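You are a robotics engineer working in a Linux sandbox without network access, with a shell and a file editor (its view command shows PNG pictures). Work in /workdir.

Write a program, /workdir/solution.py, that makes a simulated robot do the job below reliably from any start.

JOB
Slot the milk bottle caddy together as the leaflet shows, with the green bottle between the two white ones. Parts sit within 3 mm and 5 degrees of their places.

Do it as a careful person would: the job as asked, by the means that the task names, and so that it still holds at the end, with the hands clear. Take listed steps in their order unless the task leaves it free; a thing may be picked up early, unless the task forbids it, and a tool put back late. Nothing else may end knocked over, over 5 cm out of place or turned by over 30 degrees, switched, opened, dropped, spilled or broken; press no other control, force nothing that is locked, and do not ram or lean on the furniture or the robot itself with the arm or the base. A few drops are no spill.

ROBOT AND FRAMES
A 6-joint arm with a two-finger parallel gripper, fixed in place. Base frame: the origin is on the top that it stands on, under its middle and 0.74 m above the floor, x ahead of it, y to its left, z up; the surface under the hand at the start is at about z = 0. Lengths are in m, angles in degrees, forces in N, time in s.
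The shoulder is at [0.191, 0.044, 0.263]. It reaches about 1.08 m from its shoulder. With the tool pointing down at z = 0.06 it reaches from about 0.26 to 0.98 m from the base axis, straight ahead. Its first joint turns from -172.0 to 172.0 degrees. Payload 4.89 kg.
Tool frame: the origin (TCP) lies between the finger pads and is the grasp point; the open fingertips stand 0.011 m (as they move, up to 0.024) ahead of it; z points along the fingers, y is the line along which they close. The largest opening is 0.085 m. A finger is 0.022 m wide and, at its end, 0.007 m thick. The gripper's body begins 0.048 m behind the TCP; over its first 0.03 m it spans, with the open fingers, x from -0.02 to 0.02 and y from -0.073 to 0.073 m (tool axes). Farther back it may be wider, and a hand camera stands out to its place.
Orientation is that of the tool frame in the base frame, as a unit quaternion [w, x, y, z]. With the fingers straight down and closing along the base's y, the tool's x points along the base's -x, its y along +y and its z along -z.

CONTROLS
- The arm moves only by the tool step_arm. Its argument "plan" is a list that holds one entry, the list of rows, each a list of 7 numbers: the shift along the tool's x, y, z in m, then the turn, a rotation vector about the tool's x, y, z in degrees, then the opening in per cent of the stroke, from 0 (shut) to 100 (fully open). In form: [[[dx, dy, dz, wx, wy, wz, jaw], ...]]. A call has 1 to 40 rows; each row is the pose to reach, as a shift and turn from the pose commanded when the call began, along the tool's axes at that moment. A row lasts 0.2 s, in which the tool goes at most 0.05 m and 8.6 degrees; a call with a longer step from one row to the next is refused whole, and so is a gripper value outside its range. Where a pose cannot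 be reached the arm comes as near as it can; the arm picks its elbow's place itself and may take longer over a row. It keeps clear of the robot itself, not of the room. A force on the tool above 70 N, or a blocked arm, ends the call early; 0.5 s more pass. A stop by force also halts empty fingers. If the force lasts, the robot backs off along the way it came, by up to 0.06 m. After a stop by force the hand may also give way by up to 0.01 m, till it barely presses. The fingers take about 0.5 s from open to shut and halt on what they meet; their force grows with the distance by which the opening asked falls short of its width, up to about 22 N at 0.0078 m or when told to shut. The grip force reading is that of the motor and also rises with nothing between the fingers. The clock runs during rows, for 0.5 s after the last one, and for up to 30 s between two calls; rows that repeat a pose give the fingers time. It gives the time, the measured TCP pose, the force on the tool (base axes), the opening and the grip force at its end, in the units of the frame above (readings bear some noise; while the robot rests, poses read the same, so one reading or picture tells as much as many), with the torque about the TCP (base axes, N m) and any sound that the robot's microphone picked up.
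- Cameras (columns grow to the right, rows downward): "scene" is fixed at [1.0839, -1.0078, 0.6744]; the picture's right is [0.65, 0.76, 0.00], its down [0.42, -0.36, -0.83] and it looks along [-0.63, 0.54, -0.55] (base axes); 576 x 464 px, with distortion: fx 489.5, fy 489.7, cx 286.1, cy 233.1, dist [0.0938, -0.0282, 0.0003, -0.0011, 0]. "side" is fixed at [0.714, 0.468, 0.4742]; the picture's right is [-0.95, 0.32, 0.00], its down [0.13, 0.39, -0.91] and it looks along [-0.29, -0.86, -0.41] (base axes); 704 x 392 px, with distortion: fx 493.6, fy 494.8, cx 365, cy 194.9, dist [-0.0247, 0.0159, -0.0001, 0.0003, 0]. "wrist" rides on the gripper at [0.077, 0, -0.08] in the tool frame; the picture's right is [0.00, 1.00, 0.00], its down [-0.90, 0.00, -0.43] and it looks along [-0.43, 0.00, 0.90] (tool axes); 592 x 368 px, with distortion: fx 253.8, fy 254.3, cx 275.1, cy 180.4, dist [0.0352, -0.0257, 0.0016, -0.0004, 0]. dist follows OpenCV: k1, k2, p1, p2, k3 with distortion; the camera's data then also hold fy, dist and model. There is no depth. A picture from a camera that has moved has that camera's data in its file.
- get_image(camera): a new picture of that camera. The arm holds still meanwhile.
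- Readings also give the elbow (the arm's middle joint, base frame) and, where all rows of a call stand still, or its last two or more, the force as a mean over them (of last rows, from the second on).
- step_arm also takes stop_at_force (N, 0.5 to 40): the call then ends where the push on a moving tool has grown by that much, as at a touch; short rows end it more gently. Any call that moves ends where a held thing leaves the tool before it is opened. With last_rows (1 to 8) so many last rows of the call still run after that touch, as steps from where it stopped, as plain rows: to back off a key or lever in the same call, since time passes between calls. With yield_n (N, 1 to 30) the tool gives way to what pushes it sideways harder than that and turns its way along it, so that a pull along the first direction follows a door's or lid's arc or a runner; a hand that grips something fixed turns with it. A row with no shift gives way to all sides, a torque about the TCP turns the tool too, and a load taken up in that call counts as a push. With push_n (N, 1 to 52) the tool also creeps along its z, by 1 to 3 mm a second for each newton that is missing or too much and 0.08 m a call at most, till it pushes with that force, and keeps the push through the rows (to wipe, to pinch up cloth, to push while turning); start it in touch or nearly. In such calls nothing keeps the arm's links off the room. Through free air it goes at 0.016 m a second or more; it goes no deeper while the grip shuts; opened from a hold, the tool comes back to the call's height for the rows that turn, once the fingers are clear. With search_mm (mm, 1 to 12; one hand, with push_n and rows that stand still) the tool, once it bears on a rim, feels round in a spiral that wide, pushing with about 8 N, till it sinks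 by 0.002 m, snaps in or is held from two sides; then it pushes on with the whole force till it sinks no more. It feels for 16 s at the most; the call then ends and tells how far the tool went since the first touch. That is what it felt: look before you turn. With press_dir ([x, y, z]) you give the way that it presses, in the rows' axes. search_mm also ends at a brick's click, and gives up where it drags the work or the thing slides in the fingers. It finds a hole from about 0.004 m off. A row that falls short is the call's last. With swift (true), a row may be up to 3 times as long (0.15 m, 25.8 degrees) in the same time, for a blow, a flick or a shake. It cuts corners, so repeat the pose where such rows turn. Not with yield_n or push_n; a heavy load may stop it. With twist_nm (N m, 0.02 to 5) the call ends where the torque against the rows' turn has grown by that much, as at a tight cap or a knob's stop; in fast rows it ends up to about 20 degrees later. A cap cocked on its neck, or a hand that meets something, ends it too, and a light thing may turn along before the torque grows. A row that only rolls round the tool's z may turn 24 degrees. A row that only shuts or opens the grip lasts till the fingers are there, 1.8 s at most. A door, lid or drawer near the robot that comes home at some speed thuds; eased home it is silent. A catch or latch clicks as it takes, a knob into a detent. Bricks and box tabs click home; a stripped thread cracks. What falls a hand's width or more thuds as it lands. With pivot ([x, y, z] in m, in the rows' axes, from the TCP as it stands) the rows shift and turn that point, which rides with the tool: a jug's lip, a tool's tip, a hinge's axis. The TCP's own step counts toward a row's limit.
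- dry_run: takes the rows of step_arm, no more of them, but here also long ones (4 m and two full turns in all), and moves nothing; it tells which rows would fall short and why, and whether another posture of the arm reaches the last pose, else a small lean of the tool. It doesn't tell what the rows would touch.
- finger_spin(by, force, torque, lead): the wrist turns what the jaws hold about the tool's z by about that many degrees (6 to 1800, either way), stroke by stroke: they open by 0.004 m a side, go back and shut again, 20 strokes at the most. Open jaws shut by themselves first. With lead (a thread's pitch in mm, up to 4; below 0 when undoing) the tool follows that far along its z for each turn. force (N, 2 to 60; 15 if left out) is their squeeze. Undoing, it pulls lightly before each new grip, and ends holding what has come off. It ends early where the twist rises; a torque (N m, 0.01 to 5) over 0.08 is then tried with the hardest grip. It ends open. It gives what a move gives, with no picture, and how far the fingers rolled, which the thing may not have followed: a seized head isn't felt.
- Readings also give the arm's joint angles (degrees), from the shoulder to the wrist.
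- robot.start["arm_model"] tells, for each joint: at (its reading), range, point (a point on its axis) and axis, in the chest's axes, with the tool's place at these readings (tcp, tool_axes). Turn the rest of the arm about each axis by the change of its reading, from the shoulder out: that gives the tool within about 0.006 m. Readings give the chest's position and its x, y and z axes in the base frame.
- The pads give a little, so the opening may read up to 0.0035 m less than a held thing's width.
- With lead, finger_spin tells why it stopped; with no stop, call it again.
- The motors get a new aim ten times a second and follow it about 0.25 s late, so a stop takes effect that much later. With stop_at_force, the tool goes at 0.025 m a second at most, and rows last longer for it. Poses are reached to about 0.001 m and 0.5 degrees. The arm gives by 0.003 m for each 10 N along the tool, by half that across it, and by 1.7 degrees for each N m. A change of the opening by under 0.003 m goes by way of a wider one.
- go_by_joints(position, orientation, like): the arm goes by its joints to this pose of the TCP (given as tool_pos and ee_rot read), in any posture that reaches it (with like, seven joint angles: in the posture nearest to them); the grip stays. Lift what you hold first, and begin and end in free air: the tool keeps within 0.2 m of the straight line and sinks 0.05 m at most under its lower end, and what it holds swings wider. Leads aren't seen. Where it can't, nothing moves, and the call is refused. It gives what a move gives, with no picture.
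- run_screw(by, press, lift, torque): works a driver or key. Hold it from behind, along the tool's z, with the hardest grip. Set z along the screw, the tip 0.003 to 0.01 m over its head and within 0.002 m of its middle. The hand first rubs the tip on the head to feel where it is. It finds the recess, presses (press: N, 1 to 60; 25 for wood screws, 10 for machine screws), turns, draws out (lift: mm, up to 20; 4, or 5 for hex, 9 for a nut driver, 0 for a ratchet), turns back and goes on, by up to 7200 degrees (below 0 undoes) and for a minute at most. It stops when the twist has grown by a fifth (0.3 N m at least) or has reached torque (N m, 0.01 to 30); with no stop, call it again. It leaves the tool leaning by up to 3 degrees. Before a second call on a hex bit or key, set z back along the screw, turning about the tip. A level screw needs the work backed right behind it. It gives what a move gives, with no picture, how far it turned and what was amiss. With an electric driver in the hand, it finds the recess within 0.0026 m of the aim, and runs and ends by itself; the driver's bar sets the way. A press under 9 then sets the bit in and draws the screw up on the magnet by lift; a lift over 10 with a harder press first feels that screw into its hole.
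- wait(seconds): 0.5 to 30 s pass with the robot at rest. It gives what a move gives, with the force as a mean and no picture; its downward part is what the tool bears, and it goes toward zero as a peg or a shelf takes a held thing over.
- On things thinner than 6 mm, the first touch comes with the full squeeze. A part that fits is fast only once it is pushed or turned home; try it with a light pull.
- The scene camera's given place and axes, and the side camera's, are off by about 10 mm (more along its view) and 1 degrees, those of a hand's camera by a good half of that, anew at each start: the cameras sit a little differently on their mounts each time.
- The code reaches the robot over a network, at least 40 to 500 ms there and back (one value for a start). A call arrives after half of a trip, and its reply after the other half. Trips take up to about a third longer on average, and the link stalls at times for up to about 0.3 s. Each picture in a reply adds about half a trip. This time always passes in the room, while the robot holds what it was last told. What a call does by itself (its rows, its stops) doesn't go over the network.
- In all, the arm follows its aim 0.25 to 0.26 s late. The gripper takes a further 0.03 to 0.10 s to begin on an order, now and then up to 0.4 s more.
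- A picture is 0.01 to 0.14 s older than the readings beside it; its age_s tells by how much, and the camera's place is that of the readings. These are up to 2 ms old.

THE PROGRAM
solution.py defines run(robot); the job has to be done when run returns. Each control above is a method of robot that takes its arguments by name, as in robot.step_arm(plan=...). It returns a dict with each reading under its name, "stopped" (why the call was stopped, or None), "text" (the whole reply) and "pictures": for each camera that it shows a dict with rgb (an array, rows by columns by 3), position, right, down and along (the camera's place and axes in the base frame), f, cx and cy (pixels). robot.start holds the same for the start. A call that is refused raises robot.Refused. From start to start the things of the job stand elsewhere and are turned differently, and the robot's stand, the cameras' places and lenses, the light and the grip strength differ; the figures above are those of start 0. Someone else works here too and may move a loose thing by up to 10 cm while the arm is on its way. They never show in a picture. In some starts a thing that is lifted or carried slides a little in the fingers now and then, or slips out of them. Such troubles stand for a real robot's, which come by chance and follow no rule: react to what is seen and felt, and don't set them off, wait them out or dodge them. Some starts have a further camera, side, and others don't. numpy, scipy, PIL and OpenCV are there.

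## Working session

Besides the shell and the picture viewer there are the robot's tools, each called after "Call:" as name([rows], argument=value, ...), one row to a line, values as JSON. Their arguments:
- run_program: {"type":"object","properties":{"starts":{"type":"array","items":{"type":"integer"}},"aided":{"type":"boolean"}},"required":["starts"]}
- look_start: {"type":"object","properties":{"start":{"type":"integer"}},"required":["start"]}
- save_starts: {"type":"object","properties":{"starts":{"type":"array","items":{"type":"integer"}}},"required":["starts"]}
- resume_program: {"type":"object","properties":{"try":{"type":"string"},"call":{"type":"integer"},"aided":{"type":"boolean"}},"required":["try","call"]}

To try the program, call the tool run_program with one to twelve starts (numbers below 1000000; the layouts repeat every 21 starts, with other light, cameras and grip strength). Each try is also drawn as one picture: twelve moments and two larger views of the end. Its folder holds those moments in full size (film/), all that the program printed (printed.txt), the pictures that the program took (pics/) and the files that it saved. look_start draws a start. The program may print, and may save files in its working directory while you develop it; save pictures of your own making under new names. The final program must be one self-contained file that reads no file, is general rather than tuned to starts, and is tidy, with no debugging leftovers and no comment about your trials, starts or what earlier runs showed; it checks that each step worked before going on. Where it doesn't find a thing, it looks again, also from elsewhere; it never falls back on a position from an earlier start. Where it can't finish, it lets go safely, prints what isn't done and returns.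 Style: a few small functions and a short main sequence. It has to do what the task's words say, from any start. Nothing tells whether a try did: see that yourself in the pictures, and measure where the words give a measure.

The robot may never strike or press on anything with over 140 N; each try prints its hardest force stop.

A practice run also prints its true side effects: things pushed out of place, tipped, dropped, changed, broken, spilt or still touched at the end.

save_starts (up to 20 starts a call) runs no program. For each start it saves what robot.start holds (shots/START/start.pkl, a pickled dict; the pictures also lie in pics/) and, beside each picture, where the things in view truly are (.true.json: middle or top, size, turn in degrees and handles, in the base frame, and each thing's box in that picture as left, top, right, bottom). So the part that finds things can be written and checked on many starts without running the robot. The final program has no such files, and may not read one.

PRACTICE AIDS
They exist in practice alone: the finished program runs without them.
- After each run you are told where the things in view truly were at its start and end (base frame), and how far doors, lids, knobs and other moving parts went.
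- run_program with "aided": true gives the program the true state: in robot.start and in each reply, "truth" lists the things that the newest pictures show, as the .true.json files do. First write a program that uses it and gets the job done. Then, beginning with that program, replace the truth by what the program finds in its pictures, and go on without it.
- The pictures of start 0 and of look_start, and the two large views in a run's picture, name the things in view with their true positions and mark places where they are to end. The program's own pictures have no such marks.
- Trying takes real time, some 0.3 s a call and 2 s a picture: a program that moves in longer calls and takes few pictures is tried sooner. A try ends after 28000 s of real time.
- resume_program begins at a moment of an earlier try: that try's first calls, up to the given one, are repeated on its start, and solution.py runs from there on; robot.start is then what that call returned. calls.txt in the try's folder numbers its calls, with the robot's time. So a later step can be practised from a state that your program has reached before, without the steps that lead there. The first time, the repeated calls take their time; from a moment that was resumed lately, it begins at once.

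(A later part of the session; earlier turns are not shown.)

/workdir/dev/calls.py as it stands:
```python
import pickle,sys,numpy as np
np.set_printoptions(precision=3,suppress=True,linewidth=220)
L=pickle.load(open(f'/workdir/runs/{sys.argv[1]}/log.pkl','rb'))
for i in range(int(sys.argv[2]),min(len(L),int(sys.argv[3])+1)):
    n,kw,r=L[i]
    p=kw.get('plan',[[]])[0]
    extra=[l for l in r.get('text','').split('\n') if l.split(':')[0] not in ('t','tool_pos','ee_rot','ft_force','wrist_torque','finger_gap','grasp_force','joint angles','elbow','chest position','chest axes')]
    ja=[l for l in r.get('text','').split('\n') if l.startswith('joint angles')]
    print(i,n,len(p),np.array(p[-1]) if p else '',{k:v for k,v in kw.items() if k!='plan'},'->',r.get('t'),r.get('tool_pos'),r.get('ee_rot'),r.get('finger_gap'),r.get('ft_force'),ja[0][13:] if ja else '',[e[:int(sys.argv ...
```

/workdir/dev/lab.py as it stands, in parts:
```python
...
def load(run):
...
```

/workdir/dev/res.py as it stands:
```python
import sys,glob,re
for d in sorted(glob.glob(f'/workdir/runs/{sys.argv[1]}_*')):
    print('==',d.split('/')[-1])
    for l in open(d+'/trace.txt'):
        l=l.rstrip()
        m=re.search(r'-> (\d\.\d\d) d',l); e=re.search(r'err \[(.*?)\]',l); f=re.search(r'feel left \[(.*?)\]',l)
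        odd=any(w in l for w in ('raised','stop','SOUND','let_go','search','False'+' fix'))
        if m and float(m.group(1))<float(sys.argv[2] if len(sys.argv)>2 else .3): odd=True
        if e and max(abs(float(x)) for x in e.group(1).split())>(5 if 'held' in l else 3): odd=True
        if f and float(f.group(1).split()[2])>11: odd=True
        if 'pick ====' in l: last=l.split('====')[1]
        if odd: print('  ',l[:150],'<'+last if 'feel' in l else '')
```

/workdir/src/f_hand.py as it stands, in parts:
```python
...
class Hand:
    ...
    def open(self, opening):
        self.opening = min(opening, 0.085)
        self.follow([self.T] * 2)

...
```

View /workdir/runs/012_start9/film.png

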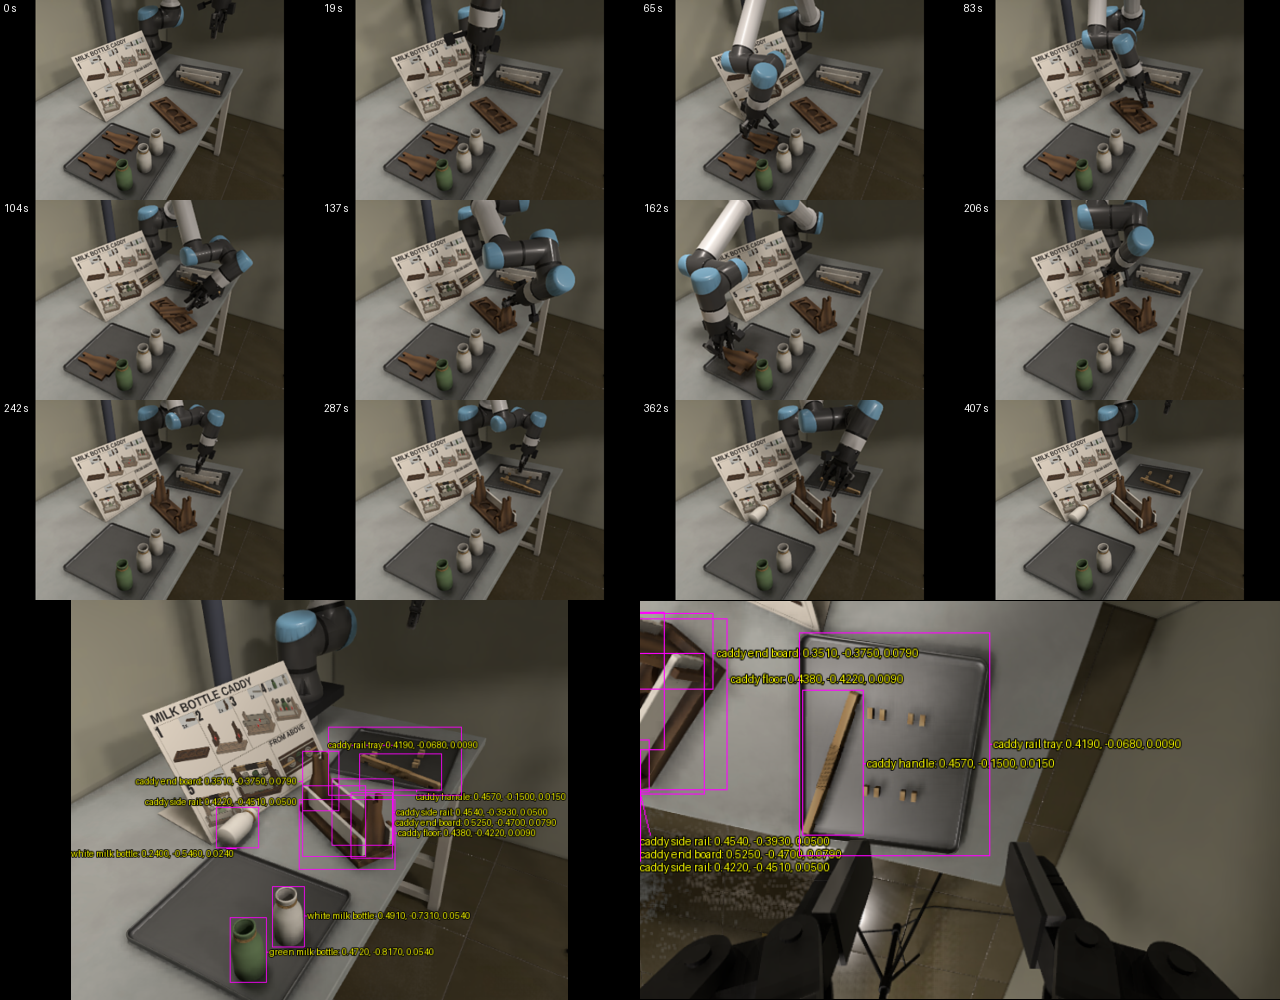

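```bash
cd /workdir && python3 dev/calls.py 012_start9 215 222 160 | cut -c1-400; python3 - <<'EOF'
import pickle
L=pickle.load(open('/workdir/runs/012_start9/log.pkl','rb'))
for i in range(216,229):
    r=L[i][2]; print(i,L[i][0],r.get('t'),r.get('grasp_force'),r.get('ft_force'),[ (t['centre'],t['tilt']) for t in r.get('truth',[]) if 'white milk' in t['name']])
print(L[220][2]['text']); print(L[220][1]['plan'][0][:8])
L=pickle.load(open('/workdir/runs/012_start5/log.pkl','rb'))
for i in range(211,217):
    r=L[i][2]; print(i,L[i][0],r.get('t'),r.get('tool_pos'),r.get('finger_gap'),r.get('grasp_force'),r.get('ft_force'),[ (t['centre'],t['tilt']) for t in r.get('truth',[]) if 'white milk' in t['name']])
EOF
sed -n '/^\[20[0-9] /,/^\[23[0-9] /p' runs/012_start5/trace.txt | cut -c1-150; grep -h "refit_held.*bottle" runs/012*/trace.txt | awk '{print $NF}' | sort | uniq -c
```

```text
215 step_arm 1 [ 0.001 -0.     0.     0.    -0.     0.    60.   ] {} -> 344.6 [0.4883, -0.6466, 0.1339] [-0.001, -0.001, 1.0, 0.0] 0.0514 [-0.6, 0.2, -0.4]  [-66.4, 47.5, 0.0, 69.0, 116.4, 90.1, -66.5] ["joints allow a turn about the tool's z of: [240.0, -100.0]"]
216 step_arm 12 [-0.    -0.     0.022  0.    -0.     0.    60.   ] {'stop_at_force': 4} -> 347.7 [0.4886, -0.6475, 0.1112] [-0.001, -0.001, 1.0, 0.0] 0.0514 [-0.7, 0.8, -0.5]  [-66.4, 49.1, 0.0, 69.6, 118.7, 90.1, -66.5] ["joints allow a turn about the tool's z of: [240.0, -100.0]"]
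217 step_arm 2 [ 0.  0.  0.  0. -0.  0.  0.] {} -> 349.6 [0.4887, -0.6476, 0.1115] [-0.001, -0.001, 1.0, -0.001] 0.0343 [-0.7, 0.4, 2.9]  [-66.4, 49.0, 0.0, 69.7, 118.8, 90.1, -66.5] ['mean force: [-0.3, 0.18, 1.9]', "joints allow a turn about the tool's z of: [240.0, -100.0]"]
218 get_image 0  {'camera': 'wrist'} -> None None None None None  
219 step_arm 4 [ 0.   -0.   -0.03 -0.    0.   -0.    0.  ] {} -> 351.5 [0.4886, -0.6472, 0.1417] [-0.001, -0.001, 1.0, -0.001] 0.0343 [0.1, 0.2, -0.6]  [-66.4, 47.0, 0.0, 68.5, 115.6, 90.1, -66.5] ["joints allow a turn about the tool's z of: [240.0, -100.0]"]
220 step_arm 7 [ 0.091  0.105 -0.126 -0.183  0.374 13.888  0.   ] {} -> 354.2 [0.3972, -0.5427, 0.2697] [-0.002, 0.118, 0.993, 0.001] 0.0 [0.8, 0.1, 0.4]  [-70.2, 22.3, 0.0, 89.2, 111.3, 90.2, -56.5] ["joints allow a turn about the tool's z of: [230.0, -110.0]", 'stopped in row 7: the held thing left the tool; the commanded pose is now the measured one']
221 step_arm 2 [ 0.     0.     0.     0.     0.    -0.    55.294] {} -> 355.5 [0.3973, -0.5427, 0.2696] [-0.002, 0.118, 0.993, 0.001] 0.0476 [-0.3, -0.5, 0.4]  [-70.2, 22.4, 0.0, 89.2, 111.3, 90.2, -56.5] ['mean force: [0.19, -0.14, 0.15]', "joints allow a turn about the tool's z of: [230.0, -110.0]"]
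222 step_arm 6 [ 0.    -0.    -0.045  0.     0.     0.    55.294] {} -> 357.4 [0.3976, -0.5429, 0.3145] [-0.002, 0.118, 0.993, 0.001] 0.0476 [-0.1, 0.7, -0.1]  [-70.1, 20.5, 0.0, 85.0, 105.2, 90.2, -56.5] ["joints allow a turn about the tool's z of: [230.0, -110.0]"]
216 step_arm 347.7 0.0 [-0.7, 0.8, -0.5] [([0.489, -0.646, 0.054], 0), ([0.491, -0.731, 0.054], 0)]
217 step_arm 349.6 40.6 [-0.7, 0.4, 2.9] [([0.489, -0.647, 0.054], 0), ([0.491, -0.731, 0.054], 0)]
218 get_image None None None [([0.489, -0.647, 0.054], 0), ([0.491, -0.731, 0.054], 0)]
219 step_arm 351.5 41.2 [0.1, 0.2, -0.6] [([0.489, -0.647, 0.084], 0), ([0.491, -0.731, 0.054], 0)]
220 step_arm 354.2 31.0 [0.8, 0.1, 0.4] [([0.266, -0.542, 0.025], 90), ([0.491, -0.731, 0.054], 0)]
221 step_arm 355.5 0.1 [-0.3, -0.5, 0.4] [([0.24, -0.546, 0.024], 91), ([0.491, -0.731, 0.054], 0)]
222 step_arm 357.4 0.1 [-0.1, 0.7, -0.1] [([0.24, -0.546, 0.024], 91), ([0.491, -0.731, 0.054], 0)]
223 step_arm 361.9 0.0 [0.4, -0.2, -0.5] [([0.24, -0.546, 0.024], 91), ([0.491, -0.731, 0.054], 0)]
224 get_image None None None [([0.24, -0.546, 0.024], 91), ([0.491, -0.731, 0.054], 0)]
225 step_arm 365.6 0.1 [-1.0, 0.7, 0.3] [([0.24, -0.546, 0.024], 91), ([0.491, -0.731, 0.054], 0)]
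226 get_image None None None [([0.24, -0.546, 0.024], 91), ([0.491, -0.731, 0.054], 0)]
227 step_arm 369.8 0.1 [0.6, 0.2, 0.5] [([0.24, -0.546, 0.024], 91), ([0.491, -0.731, 0.054], 0)]
228 get_image None None None [([0.24, -0.546, 0.024], 91), ([0.491, -0.731, 0.054], 0)]
t: 354.2
tool_pos: [0.3972, -0.5427, 0.2697]
ee_rot: [-0.002, 0.118, 0.993, 0.001]
ft_force: [0.8, 0.1, 0.4]
wrist_torque: [-0.02, 0.01, 0.01]
finger_gap: 0.0
grasp_force: 31.0
joint angles: [-70.2, 22.3, 0.0, 89.2, 111.3, 90.2, -56.5]
elbow: [0.1217, -0.1472, 0.6539]
joints allow a turn about the tool's z of: [230.0, -110.0]
chest position: [0.0, -0.0, 0.263]
chest axes: [[1.0, 0.0, 0.0], [0.0, 1.0, 0.0], [0.0, 0.0, 1.0]]
stopped in row 7: the held thing left the tool; the commanded pose is now the measured one
[[0.013058971860069601, 0.01495510676528844, -0.018046502977158346, -0.021094875955487105, 0.05550591991584906, 1.983948416999451, 0.0], [0.026117943720139036, 0.029910213530576546, -0.03609300595431672, -0.04386928746688531, 0.11036389630858681, 3.9678962870762784, 0.0], [0.03917691558020858, 0.04486532029586476, -0.05413950893147507, -0.06831251735213265, 0.16454464859402396, 5.951842909282668, 0.0], [0.05223588744027807, 0.05982042706115298, -0.07218601190863344, -0.09441383996061795, 0.2180188726848264, 7.93578758145604, 0.0], [0.06529485930034767, 0.07477553382644131, -0.09023251488579179, -0.12216251686294873, 0.2707572292269964, 9.91972959960885, 0.0], [0.07835383116041711, 0.08973064059172953, -0.10827901786295016, -0.15154779252367773, 0.32273033179479577, 11.90366825731505, 0.0], [0.09141280302048665, 0.10468574735701786, -0.12632552084010853, -0.1825588899517816, 0.373908735029926, 13.887602845091985, 0.0]]
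211 step_arm 372.6 [0.4489, -0.5999, 0.1297] 0.0508 0.1 [0.0, 0.2, -0.6] [([0.423, -0.555, 0.05], 0), ([0.522, -0.743, 0.054], 0)]
212 step_arm 373.6 [0.4484, -0.5984, 0.1298] 0.0508 0.0 [0.0, -0.6, 0.0] [([0.423, -0.555, 0.05], 0), ([0.522, -0.743, 0.054], 0)]
213 step_arm 374.6 [0.449, -0.599, 0.1295] 0.0508 0.0 [0.4, 0.2, 0.0] [([0.423, -0.555, 0.05], 0), ([0.522, -0.743, 0.054], 0)]
214 step_arm 377.9 [0.4486, -0.599, 0.1079] 0.0508 0.0 [-0.6, 0.1, -0.3] [([0.423, -0.555, 0.05], 0), ([0.522, -0.743, 0.054], 0)]
215 step_arm 379.4 [0.4487, -0.599, 0.1079] 0.0 28.8 [-0.7, -0.4, 0.6] [([0.423, -0.555, 0.05], 0), ([0.522, -0.743, 0.054], 0)]
216 step_arm 380.9 [0.4487, -0.599, 0.1079] 0.0078 0.0 [-0.5, -0.1, 0.6] [([0.423, -0.555, 0.05], 0), ([0.522, -0.743, 0.054], 0)]
[201 358] refit_caddy -> 0.48 d[-0.1 -0.1  0.1] r0.0 floor err [ 0.7  0.3 -0.1] yaw -0.3 tilt 0.0/0
[201 358] refit -> 0.72 d[0.4 0.3 0.6] r0.3 rail err [ 0.9 -0.1  0.5] yaw -0.2 tilt 0.3/0
[201 358] plan -> bottle cost 1.00 g[0] stage False
[201 358] plan -> bottle cost 1.00 g[0] stage False
[201 358] plan -> bottle cost 1.00 g[0] stage False
[201 358] pick ==== white bottle
[207 368] refit -> 0.44 d[ 0.1  0.3 -0.4] r0.2 bottle err [ 0.3 -0.   0.2] yaw 0.0 tilt 0.1/0
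[213 375] settle 6 [0.2 0.  0.7]
[214 378] feel left [-0.4  0.   1.1] r [ 0. -0.  0.] gap 0.0508
[215 379] pick raised Trouble('the fingers did not get round the bottle')
[215 379] let_go 
[217 382] search white bottle
[223 394] search -> bottle err [ 0.6 -1.2  1.4] yaw 0.0 tilt 0.3/0
[223 394] plan -> bottle cost 1.00 g[0] stage False
[223 394] pick ==== white bottle
[228 405] refit -> 0.46 d[-0.1  0.7 -1.2] r0.3 bottle err [ 0.5 -0.5  0.2] yaw 0.0 tilt 0.2/0
[230 408] settle 2 [-0.2 -0.3  0.1]
      3 0.0335
      3 0.0336
      2 0.0337
      2 0.0339
      1 0.034
      3 0.0341
      3 0.0342
      4 0.0343
     13 0.0345
      3 0.0346
      3 0.0347
      3 0.0348
      3 0.0352
```

Call:
run_program(starts=[10,11,12,13,14,15,16,17,18,19], aided=true)

```text
start 10: the program ran to its end; ended at 650 s after 346 calls; force stops 0; side effects: none; picture: runs/013_start10/film.png
truly, at the start (base frame, m): caddy floor middle [0.329, -0.411, 0.009], turned 63.0 degrees; caddy end board middle [0.352, -0.846, 0.01], turned 90.0 degrees; caddy side rail middle [0.395, -0.085, 0.024], turned -177.0 degrees; caddy end board middle [0.351, -0.718, 0.01], turned 90.0 degrees; caddy side rail middle [0.392, -0.026, 0.024], turned -177.0 degrees; caddy handle middle [0.382, -0.122, 0.015], turned -171.0 degrees; white milk bottle middle [0.526, -0.518, 0.05], turned -150.0 degrees; green milk bottle middle [0.508, -0.866, 0.054], turned -180.0 degrees; white milk bottle middle [0.492, -0.708, 0.054], turned 83.0 degrees; caddy rail tray middle [0.394, -0.066, 0.009], turned 93.0 degrees
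truly, at the end (base frame, m): caddy floor middle [0.329, -0.411, 0.009], turned 63.0 degrees; caddy end board middle [0.374, -0.323, 0.079], turned -27.0 degrees; caddy side rail middle [0.359, -0.426, 0.05], turned -117.0 degrees; caddy end board middle [0.284, -0.5, 0.079], turned 153.0 degrees; caddy side rail middle [0.299, -0.396, 0.05], turned -117.0 degrees; caddy handle middle [0.382, -0.122, 0.015], turned -171.0 degrees; white milk bottle middle [0.303, -0.465, 0.056], turned -103.0 degrees; green milk bottle middle [0.418, -0.724, 0.029], turned -111.0 degrees; white milk bottle middle [0.356, -0.358, 0.056], turned 131.0 degrees; caddy board tray middle [0.413, -0.782, 0.007], turned 90.0 degrees
Trying again: stopped in row 9: the held thing left the tool; the commanded pose is now the measured one.
Trying again: the camera cannot be brought into place.
Trying again: the camera cannot be brought into place.
Trying again: the camera cannot be brought into place.
Trying again: the camera cannot be brought into place.
Trying again: the camera cannot be brought into place.
Trying again: the camera cannot be brought into place.
Trying again: the camera cannot be brought into place.
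Trying again: the camera cannot be brought into place.
Trying again: the camera cannot be brought into place.
Trying again: the camera cannot be brought into place.
Trying again: the camera cannot be brought into place.
Trying again: the camera cannot be brought into place.
Trying again: the camera cannot be brought into place.
Trying again: the camera cannot be brought into place.
Trying again: the camera cannot be brought into place.
Trying again: the camera cannot be brought into place.
Trying again: the camera cannot be brought into place.
Trying again: the camera cannot be brought into place.
Trying again: the camera cannot be brought into place.
Not finished: the green bottle did not go into its seat. Still loose: green bottle, oak handle
calls 347 t 650 cpu 153

start 11: the program ran to its end; ended at 539 s after 338 calls; force stops 0; side effects: none; picture: runs/013_start11/film.png
truly, at the start (base frame, m): caddy floor middle [0.382, -0.389, 0.009], turned 81.0 degrees; caddy end board middle [0.346, -0.805, 0.01], turned 88.0 degrees; caddy side rail middle [0.399, -0.064, 0.024], turned -177.0 degrees; caddy end board middle [0.35, -0.677, 0.01], turned 88.0 degrees; caddy side rail middle [0.396, -0.004, 0.024], turned -177.0 degrees; caddy handle middle [0.402, -0.132, 0.015], turned -177.0 degrees; white milk bottle middle [0.503, -0.549, 0.05], turned 14.0 degrees; green milk bottle middle [0.483, -0.787, 0.054], turned 179.0 degrees; white milk bottle middle [0.501, -0.669, 0.054], turned 105.0 degrees; caddy leaflet middle [0.047, -0.628, 0.133], turned 78.0 degrees; caddy board tray middle [0.409, -0.743, 0.007], turned 88.0 degrees
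truly, at the end (base frame, m): caddy floor middle [0.382, -0.388, 0.009], turned 82.0 degrees; caddy end board middle [0.396, -0.291, 0.079], turned -8.0 degrees; caddy side rail middle [0.415, -0.393, 0.05], turned -98.0 degrees; caddy end board middle [0.368, -0.486, 0.079], turned 172.0 degrees; caddy side rail middle [0.349, -0.384, 0.05], turned -98.0 degrees; caddy handle middle [0.382, -0.389, 0.138], turned -98.0 degrees; white milk bottle middle [0.374, -0.447, 0.056], turned 81.0 degrees; green milk bottle middle [0.382, -0.389, 0.056], turned -163.0 degrees; white milk bottle middle [0.391, -0.328, 0.056], turned 172.0 degrees; caddy board tray middle [0.409, -0.743, 0.007], turned 88.0 degrees
Trying again: the board is not where it was.
The caddy is together.
calls 339 t 539 cpu 47

start 12: the program ran to its end; ended at 455 s after 313 calls; force stops 0; side effects: none; picture: runs/013_start12/film.png
truly, at the start (base frame, m): caddy floor middle [0.29, -0.42, 0.009], turned 70.0 degrees; caddy end board middle [0.28, -0.853, 0.01], turned 83.0 degrees; caddy side rail middle [0.324, -0.103, 0.024], turned 166.0 degrees; caddy end board middle [0.296, -0.726, 0.01], turned 83.0 degrees; caddy side rail middle [0.339, -0.045, 0.024], turned 166.0 degrees; caddy handle middle [0.468, -0.425, 0.011], turned -114.0 degrees; white milk bottle middle [0.464, -0.711, 0.054], turned -84.0 degrees; green milk bottle middle [0.415, -0.891, 0.054], turned 79.0 degrees; white milk bottle middle [0.443, -0.809, 0.054], turned 173.0 degrees; caddy leaflet middle [-0.005, -0.427, 0.133], turned 79.0 degrees; caddy board tray middle [0.349, -0.797, 0.007], turned 83.0 degrees
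truly, at the end (base frame, m): caddy floor middle [0.289, -0.42, 0.009], turned 70.0 degrees; caddy end board middle [0.323, -0.327, 0.079], turned -20.0 degrees; caddy side rail middle [0.321, -0.431, 0.05], turned -110.0 degrees; caddy end board middle [0.256, -0.513, 0.079], turned 160.0 degrees; caddy side rail middle [0.257, -0.409, 0.05], turned 70.0 degrees; caddy handle middle [0.289, -0.42, 0.138], turned -110.0 degrees; white milk bottle middle [0.268, -0.475, 0.056], turned -28.0 degrees; green milk bottle middle [0.289, -0.419, 0.056], turned 75.0 degrees; white milk bottle middle [0.309, -0.363, 0.056], turned -132.0 degrees; caddy board tray middle [0.349, -0.797, 0.007], turned 83.0 degrees; caddy leaflet middle [-0.005, -0.427, 0.133], turned 79.0 degrees
The caddy is together.
calls 314 t 454 cpu 44

start 13: the program ran to its end; ended at 462 s after 325 calls; force stops 0; side effects: none; picture: runs/013_start13/film.png
truly, at the start (base frame, m): caddy floor middle [0.323, -0.466, 0.009], turned -125.0 degrees; caddy end board middle [0.368, -0.818, 0.01], turned 92.0 degrees; caddy side rail middle [0.391, -0.173, 0.024], turned 177.0 degrees; caddy end board middle [0.364, -0.69, 0.01], turned 92.0 degrees; caddy side rail middle [0.394, -0.113, 0.024], turned 177.0 degrees; caddy handle middle [0.36, -0.222, 0.015], turned 7.0 degrees; white milk bottle middle [0.52, -0.665, 0.054], turned -178.0 degrees; green milk bottle middle [0.524, -0.835, 0.054], turned -178.0 degrees; white milk bottle middle [0.506, -0.749, 0.054], turned 142.0 degrees; caddy rail tray middle [0.392, -0.153, 0.009], turned 87.0 degrees
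truly, at the end (base frame, m): caddy floor middle [0.324, -0.466, 0.009], turned -125.0 degrees; caddy end board middle [0.38, -0.384, 0.079], turned -35.0 degrees; caddy side rail middle [0.296, -0.446, 0.05], turned -125.0 degrees; caddy end board middle [0.267, -0.547, 0.079], turned 145.0 degrees; caddy side rail middle [0.351, -0.484, 0.05], turned -125.0 degrees; caddy handle middle [0.323, -0.466, 0.138], turned 55.0 degrees; white milk bottle middle [0.289, -0.514, 0.056], turned -139.0 degrees; green milk bottle middle [0.324, -0.465, 0.056], turned -124.0 degrees; white milk bottle middle [0.358, -0.416, 0.056], turned 176.0 degrees; caddy board tray middle [0.427, -0.752, 0.007], turned 92.0 degrees; caddy leaflet middle [0.086, -0.554, 0.133], turned 84.0 degrees
The caddy is together.
calls 326 t 462 cpu 40

start 14: the program ran to its end; ended at 497 s after 349 calls; force stops 0; side effects: none; picture: runs/013_start14/film.png
truly, at the start (base frame, m): caddy floor middle [0.409, -0.453, 0.009], turned -132.0 degrees; caddy end board middle [0.36, -0.841, 0.01], turned 103.0 degrees; caddy side rail middle [0.383, -0.146, 0.024], turned 179.0 degrees; caddy end board middle [0.332, -0.716, 0.01], turned 103.0 degrees; caddy side rail middle [0.384, -0.086, 0.024], turned 179.0 degrees; caddy handle middle [0.415, -0.113, 0.015], turned -179.0 degrees; white milk bottle middle [0.488, -0.649, 0.054], turned 165.0 degrees; green milk bottle middle [0.517, -0.827, 0.054], turned -167.0 degrees; white milk bottle middle [0.48, -0.761, 0.054], turned 129.0 degrees; caddy leaflet middle [0.082, -0.444, 0.133], turned 91.0 degrees; caddy board tray middle [0.405, -0.765, 0.007], turned 103.0 degrees; caddy rail tray middle [0.383, -0.126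, 0.009], turned 89.0 degrees
truly, at the end (base frame, m): caddy floor middle [0.41, -0.452, 0.009], turned -132.0 degrees; caddy end board middle [0.476, -0.378, 0.079], turned -42.0 degrees; caddy side rail middle [0.435, -0.474, 0.05], turned -132.0 degrees; caddy end board middle [0.344, -0.526, 0.079], turned 138.0 degrees; caddy side rail middle [0.385, -0.43, 0.05], turned -132.0 degrees; caddy handle middle [0.41, -0.452, 0.138], turned -132.0 degrees; white milk bottle middle [0.37, -0.497, 0.056], turned -162.0 degrees; green milk bottle middle [0.41, -0.452, 0.056], turned -163.0 degrees; white milk bottle middle [0.451, -0.408, 0.056], turned 162.0 degrees; caddy board tray middle [0.405, -0.765, 0.007], turned 103.0 degrees; caddy leaflet middle [0.082, -0.444, 0.133], turned 91.0 degrees
The caddy is together.
calls 350 t 497 cpu 41

start 15: the program ran to its end; ended at 574 s after 371 calls; force stops 0; side effects: none; picture: runs/013_start15/film.png
truly, at the start (base frame, m): caddy floor middle [0.451, -0.347, 0.009], turned 17.0 degrees; caddy end board middle [0.342, -0.814, 0.01], turned 88.0 degrees; caddy side rail middle [0.402, -0.116, 0.024], turned -178.0 degrees; caddy end board middle [0.346, -0.686, 0.01], turned 88.0 degrees; caddy side rail middle [0.4, -0.056, 0.024], turned -178.0 degrees; caddy handle middle [0.353, -0.212, 0.016], turned 3.0 degrees; white milk bottle middle [0.521, -0.564, 0.05], turned -92.0 degrees; green milk bottle middle [0.479, -0.836, 0.054], turned -165.0 degrees; white milk bottle middle [0.508, -0.697, 0.054], turned -59.0 degrees; caddy rail tray middle [0.401, -0.096, 0.009], turned 92.0 degrees; caddy leaflet middle [0.087, -0.468, 0.133], turned 94.0 degrees
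truly, at the end (base frame, m): caddy floor middle [0.45, -0.347, 0.009], turned 16.0 degrees; caddy end board middle [0.545, -0.32, 0.079], turned -73.0 degrees; caddy side rail middle [0.46, -0.38, 0.05], turned -164.0 degrees; caddy end board middle [0.355, -0.376, 0.079], turned 107.0 degrees; caddy side rail middle [0.441, -0.316, 0.05], turned -164.0 degrees; caddy handle middle [0.353, -0.212, 0.016], turned 3.0 degrees; white milk bottle middle [0.393, -0.364, 0.056], turned -90.0 degrees; green milk bottle middle [0.526, -0.766, 0.029], turned -93.0 degrees; white milk bottle middle [0.508, -0.331, 0.056], turned -58.0 degrees; caddy board tray middle [0.405, -0.752, 0.007], turned 88.0 degrees
Trying again: stopped in row 8: the held thing left the tool; the commanded pose is now the measured one.
Trying again: the camera cannot be brought into place.
Trying again: the camera cannot be brought into place.
Trying again: the camera cannot be brought into place.
Trying again: the camera cannot be brought into place.
Trying again: the camera cannot be brought into place.
Trying again: the camera cannot be brought into place.
Trying again: the camera cannot be brought into place.
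Trying again: the camera cannot be brought into place.
Trying again: the camera cannot be brought into place.
Trying again: the camera cannot be brought into place.
Trying again: the camera cannot be brought into place.
Trying again: the camera cannot be brought into place.
Trying again: the camera cannot be brought into place.
Trying again: the camera cannot be brought into place.
Trying again: the camera cannot be brought into place.
Trying again: the camera cannot be brought into place.
Trying again: the camera cannot be brought into place.
Trying again: the camera cannot be brought into place.
Trying again: the camera cannot be brought into place.
Not finished: the green bottle did not go into its seat. Still loose: green bottle, oak handle
calls 372 t 574 cpu 164

start 16: the program ran to its end; ended at 565 s after 346 calls; force stops 0; side effects: none; picture: runs/013_start16/film.png
truly, at the start (base frame, m): caddy floor middle [0.45, -0.505, 0.009], turned -161.0 degrees; caddy end board middle [0.354, -0.81, 0.01], turned 89.0 degrees; caddy side rail middle [0.382, -0.146, 0.024], turned -172.0 degrees; caddy end board middle [0.355, -0.682, 0.01], turned 89.0 degrees; caddy side rail middle [0.373, -0.087, 0.024], turned -172.0 degrees; caddy handle middle [0.397, -0.241, 0.015], turned 7.0 degrees; white milk bottle middle [0.498, -0.656, 0.054], turned 3.0 degrees; green milk bottle middle [0.509, -0.833, 0.054], turned 179.0 degrees; white milk bottle middle [0.51, -0.748, 0.054], turned 179.0 degrees; caddy leaflet middle [0.051, -0.48, 0.133], turned 82.0 degrees
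truly, at the end (base frame, m): caddy floor middle [0.45, -0.507, 0.009], turned -160.0 degrees; caddy end board middle [0.543, -0.474, 0.079], turned -70.0 degrees; caddy side rail middle [0.439, -0.476, 0.05], turned -160.0 degrees; caddy end board middle [0.357, -0.541, 0.079], turned 110.0 degrees; caddy side rail middle [0.462, -0.539, 0.05], turned -160.0 degrees; caddy handle middle [0.45, -0.508, 0.138], turned 20.0 degrees; white milk bottle middle [0.394, -0.528, 0.056], turned 11.0 degrees; green milk bottle middle [0.451, -0.507, 0.056], turned -175.0 degrees; white milk bottle middle [0.507, -0.486, 0.056], turned -176.0 degrees; caddy board tray middle [0.415, -0.747, 0.007], turned 89.0 degrees
Trying again: stopped in row 1: the held thing left the tool; the commanded pose is now the measured one.
The caddy is together.
calls 347 t 564 cpu 47

start 17: the program ran to its end; ended at 407 s after 298 calls; force stops 0; side effects: none; picture: runs/013_start17/film.png
truly, at the start (base frame, m): caddy floor middle [0.414, -0.435, 0.009], turned -128.0 degrees; caddy end board middle [0.359, -0.813, 0.01], turned 91.0 degrees; caddy side rail middle [0.402, -0.084, 0.024], turned 171.0 degrees; caddy end board middle [0.356, -0.685, 0.01], turned 91.0 degrees; caddy side rail middle [0.411, -0.024, 0.024], turned 171.0 degrees; caddy handle middle [0.391, -0.151, 0.015], turned 171.0 degrees; white milk bottle middle [0.535, -0.648, 0.054], turned 145.0 degrees; green milk bottle middle [0.516, -0.831, 0.054], turned -179.0 degrees; white milk bottle middle [0.514, -0.746, 0.054], turned -179.0 degrees; caddy leaflet middle [0.066, -0.456, 0.133], turned 90.0 degrees; caddy board tray middle [0.419, -0.748, 0.007], turned 91.0 degrees
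truly, at the end (base frame, m): caddy floor middle [0.414, -0.436, 0.009], turned -128.0 degrees; caddy end board middle [0.475, -0.358, 0.079], turned -38.0 degrees; caddy side rail middle [0.388, -0.415, 0.05], turned -128.0 degrees; caddy end board middle [0.353, -0.514, 0.079], turned 142.0 degrees; caddy side rail middle [0.441, -0.456, 0.05], turned -128.0 degrees; caddy handle middle [0.414, -0.436, 0.138], turned -128.0 degrees; white milk bottle middle [0.377, -0.482, 0.056], turned -179.0 degrees; green milk bottle middle [0.415, -0.435, 0.056], turned -172.0 degrees; white milk bottle middle [0.451, -0.388, 0.056], turned -142.0 degrees; caddy board tray middle [0.419, -0.748, 0.007], turned 91.0 degrees
The caddy is together.
calls 299 t 407 cpu 41

start 18: the program ran to its end; ended at 487 s after 335 calls; force stops 0; side effects: none; picture: runs/013_start18/film.png
truly, at the start (base frame, m): caddy floor middle [0.425, -0.344, 0.009], turned 160.0 degrees; caddy end board middle [0.363, -0.85, 0.01], turned 95.0 degrees; caddy side rail middle [0.404, -0.084, 0.024], turned 170.0 degrees; caddy end board middle [0.353, -0.722, 0.01], turned 95.0 degrees; caddy side rail middle [0.414, -0.024, 0.024], turned 170.0 degrees; caddy handle middle [0.393, -0.151, 0.015], turned 170.0 degrees; white milk bottle middle [0.506, -0.689, 0.054], turned -175.0 degrees; green milk bottle middle [0.504, -0.88, 0.054], turned -74.0 degrees; white milk bottle middle [0.513, -0.773, 0.054], turned -175.0 degrees; caddy leaflet middle [0.097, -0.469, 0.133], turned 89.0 degrees
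truly, at the end (base frame, m): caddy floor middle [0.425, -0.344, 0.009], turned 160.0 degrees; caddy end board middle [0.332, -0.311, 0.079], turned 70.0 degrees; caddy side rail middle [0.437, -0.313, 0.05], turned 160.0 degrees; caddy end board middle [0.518, -0.378, 0.079], turned -110.0 degrees; caddy side rail middle [0.414, -0.376, 0.05], turned 160.0 degrees; caddy handle middle [0.425, -0.344, 0.138], turned 160.0 degrees; white milk bottle middle [0.481, -0.365, 0.056], turned -180.0 degrees; green milk bottle middle [0.425, -0.344, 0.056], turned -64.0 degrees; white milk bottle middle [0.369, -0.324, 0.056], turned -180.0 degrees; caddy board tray middle [0.419, -0.781, 0.007], turned 95.0 degrees; caddy leaflet middle [0.097, -0.469, 0.133], turned 89.0 degrees
Trying again: stopped in row 4: the held thing left the tool; the commanded pose is now the measured one.
The caddy is together.
calls 336 t 487 cpu 47

start 19: the program ran to its end; ended at 177 s after 103 calls; force stops 0; side effects: none; picture: runs/013_start19/film.png
truly, at the start (base frame, m): caddy floor middle [0.345, -0.371, 0.009], turned 30.0 degrees; caddy end board middle [0.305, -0.894, 0.01], turned 93.0 degrees; caddy side rail middle [0.338, -0.105, 0.024], turned -180.0 degrees; caddy end board middle [0.298, -0.767, 0.01], turned 93.0 degrees; caddy side rail middle [0.338, -0.045, 0.024], turned -180.0 degrees; caddy handle middle [0.322, -0.079, 0.015], turned -1.0 degrees; white milk bottle middle [0.373, -0.556, 0.05], turned -13.0 degrees; green milk bottle middle [0.462, -0.907, 0.054], turned -177.0 degrees; white milk bottle middle [0.445, -0.753, 0.054], turned -116.0 degrees; caddy rail tray middle [0.338, -0.085, 0.009], turned 90.0 degrees
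truly, at the end (base frame, m): caddy floor middle [0.345, -0.371, 0.009], turned 31.0 degrees; caddy end board middle [0.305, -0.894, 0.01], turned 93.0 degrees; caddy side rail middle [0.338, -0.105, 0.024], turned -180.0 degrees; caddy end board middle [0.26, -0.421, 0.079], turned 120.0 degrees; caddy side rail middle [0.338, -0.045, 0.024], turned -180.0 degrees; caddy handle middle [0.322, -0.079, 0.015], turned -1.0 degrees; white milk bottle middle [0.373, -0.556, 0.05], turned -13.0 degrees; green milk bottle middle [0.462, -0.907, 0.054], turned -177.0 degrees; white milk bottle middle [0.445, -0.753, 0.054], turned -116.0 degrees; caddy leaflet middle [0.077, -0.578, 0.133], turned 91.0 degrees; caddy rail tray middle [0.338, -0.085, 0.009], turned 90.0 degrees
Trying again: the fingers did not get round the board.
Not finished: the hand has no room to move the walnut board. Still loose: walnut board, white rail, white rail, white bottle, white bottle, green bottle, oak handle
calls 104 t 177 cpu 29
```

```bash
cd /workdir; python3 dev/res.py 013 | grep -v "rail err\|camera cannot\|let_go $\|search green bottle $" | cut -c1-150; tail -12 runs/013_start19/trace.txt | cut -c1-170; cat > dev/slips.py <<'EOF'
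import pickle,glob,sys,numpy as np
for d in sorted(glob.glob(f'/workdir/runs/{sys.argv[1]}_*')):
    try: L=pickle.load(open(d+'/log.pkl','rb'))
    except Exception: continue
    for i,(n,kw,r) in enumerate(L):
        if r.get('stopped') and 'left the tool' in r['stopped']:
            j=i-1
            while 'tool_pos' not in L[j][2]: j-=1
            a={ (t['name'],tuple(t['centre']),t['tilt']) for t in L[j][2].get('truth',[])}; b={ (t['name'],tuple(t['centre']),t['tilt'],t['yaw']) for t in L[min(i+2,len(L)-1)][2].get('truth',[])}
            print(d.split('/')[-1],i,r['stopped'][:17],L[j][2]['tool_pos'],'->',r['tool_pos'],[x for x in b if x[:3] not in a])
EOF
python3 dev/slips.py '0[01][0239]'
```

```text
== 013_start10
   [258 432]    stop stopped in row 9: the held thing left the tool; the commanded pose is now the measured one [-1.1, -0.3, 0.2] 
== 013_start11
   [87 144] refit -> 0.41 d[-0.5  0.1 -0.2] r0.5 board err [ -1.1 -74.5  -0.8] yaw -0.8 tilt 90.1/90 
   [87 144] pick raised Trouble('the board is not where it was') 
   [89 147] search walnut board 
   [96 166] search -> board err [-0.1  0.6 -0.1] yaw -0.2 tilt 90.0/90 
   [173 296] feel left [ 1.1  0.5 11.3] r [-0.2 -0.  -0.2] gap 0.0078 < white rail
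   [203 341] feel left [-0.1 -0.4 12.1] r [ 0.1 -0.4 -0.1] gap 0.0079 < white rail
   [316 509] feel left [ 0.  -0.4 11.6] r [ 0.1 -0.1 -0.1] gap 0.012 < oak handle
   [329 525] feel left [ 0.  -0.4 12.1] r [-0.4 -0.1 -0.1] gap 0.012 < oak handle
== 013_start12
   [156 234] feel left [-0.1  0.2 12.5] r [ 0.3  0.  -0. ] gap 0.008 < white rail
   [184 272] feel left [ 0.3 -0.6 11.8] r [-0. -0.  0.] gap 0.0082 < white rail
== 013_start13
== 013_start14
   [166 247] feel left [ 0.1  0.2 13.3] r [ 0.3 -0.  -0. ] gap 0.0079 < white rail
   [174 260] feel left [-0.3  0.8 12.7] r [-0.  -0.2  0.1] gap 0.0079 < white rail
   [199 296] feel left [ 1.3  0.8 14.2] r [ 0.  -0.1 -0.1] gap 0.0078 < white rail
   [209 310] feel left [ 0.1  0.2 14.5] r [-0.  0.  0.] gap 0.0078 < white rail
   [331 473] feel left [-1.1 -2.3 18.1] r [-0.  0.  0.] gap 0.0119 < oak handle
== 013_start15
   [275 364]    stop stopped in row 8: the held thing left the tool; the commanded pose is now the measured one [-0.7, -0.6, -0.3] 
== 013_start16
   [126 214]    stop stopped in row 1: the held thing left the tool; the commanded pose is now the measured one [-0.5, 0.4, 0.2] 
   [128 217] search walnut board 
   [134 227] search -> board err [ 0.3  1.  -0.2] yaw -0.3 tilt 89.7/90 
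== 013_start17
== 013_start18
   [61 105]    stop stopped in row 4: the held thing left the tool; the commanded pose is now the measured one [0.9, -0.4, -0.2] 
   [63 108] search walnut board 
   [69 116] search -> board err [ 0.5  0.  -0.3] yaw 0.2 tilt 89.5/90 
   [205 314] feel left [ 0.3  0.3 12.8] r [-0. -0.  0.] gap 0.0081 < white rail
== 013_start19
   [35 66] pick raised Trouble('the fingers did not get round the board') 
   [37 68] search walnut board 
   [44 87] search -> board err [-1.5 -0.6  1. ] yaw -0.2 tilt 90.0/90 
[84 148] refit_held -> 0.51 d[-0.4 -0.3  0. ] r0.1 board err [-0.5 -0.5 -0.1] yaw -0.4 tilt 89.8/90 gap 0.036
[90 163] refit_held -> 0.69 d[ 0.  -0.1  0. ] r0.1 board err [-1.  -0.2  0.6] yaw 0.3 tilt 0.3/0 gap 0.036
[90 163] refit_caddy -> 0.82 d[ 0.2 -0.5 -0. ] r0.0 floor err [-0.6 -0.3  0.1] yaw 0.4 tilt 0.0/0
[92 164] refit_held -> 0.66 d[ 0.2  0.1 -0. ] r0.1 board err [-0.5 -0.7  0.2] yaw 0.2 tilt 0.3/0 gap 0.036
[92 164] refit_caddy -> 0.63 d[-0.1 -0.2  0. ] r0.0 floor err [-0.7 -0.5  0.1] yaw 0.4 tilt 0.0/0
[95 167] settle 3 [-0.2  0.4 -0.1 -0.4  0.3 -0.3]
[96 169] feel left [ 0.3 -0.9  7.5] r [-0.3  0.2  0.1] gap 0.036
[101 174] refit_caddy -> 0.55 d[0.1 0.2 0. ] r0.1 floor err [-0.6 -0.3  0.1] yaw -0.5 tilt 0.0/0
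[101 174] refit -> 0.63 d[ 0.2 -0.2  0.1] r0.6 board err [-0.6 -0.8  0.2] yaw -0.0 tilt 0.1/0
[101 174] plan -> board cost inf g[0] stage False
[101 174] plan -> board cost inf g[0] stage False
[101 174] let_go Traceback (most recent call last):
  File "/workdir/dev/slips.py", line 5, in <module>
    for i,(n,kw,r) in enumerate(L):
          ^^^^^^^^
ValueError: too many values to unpack (expected 3)
```

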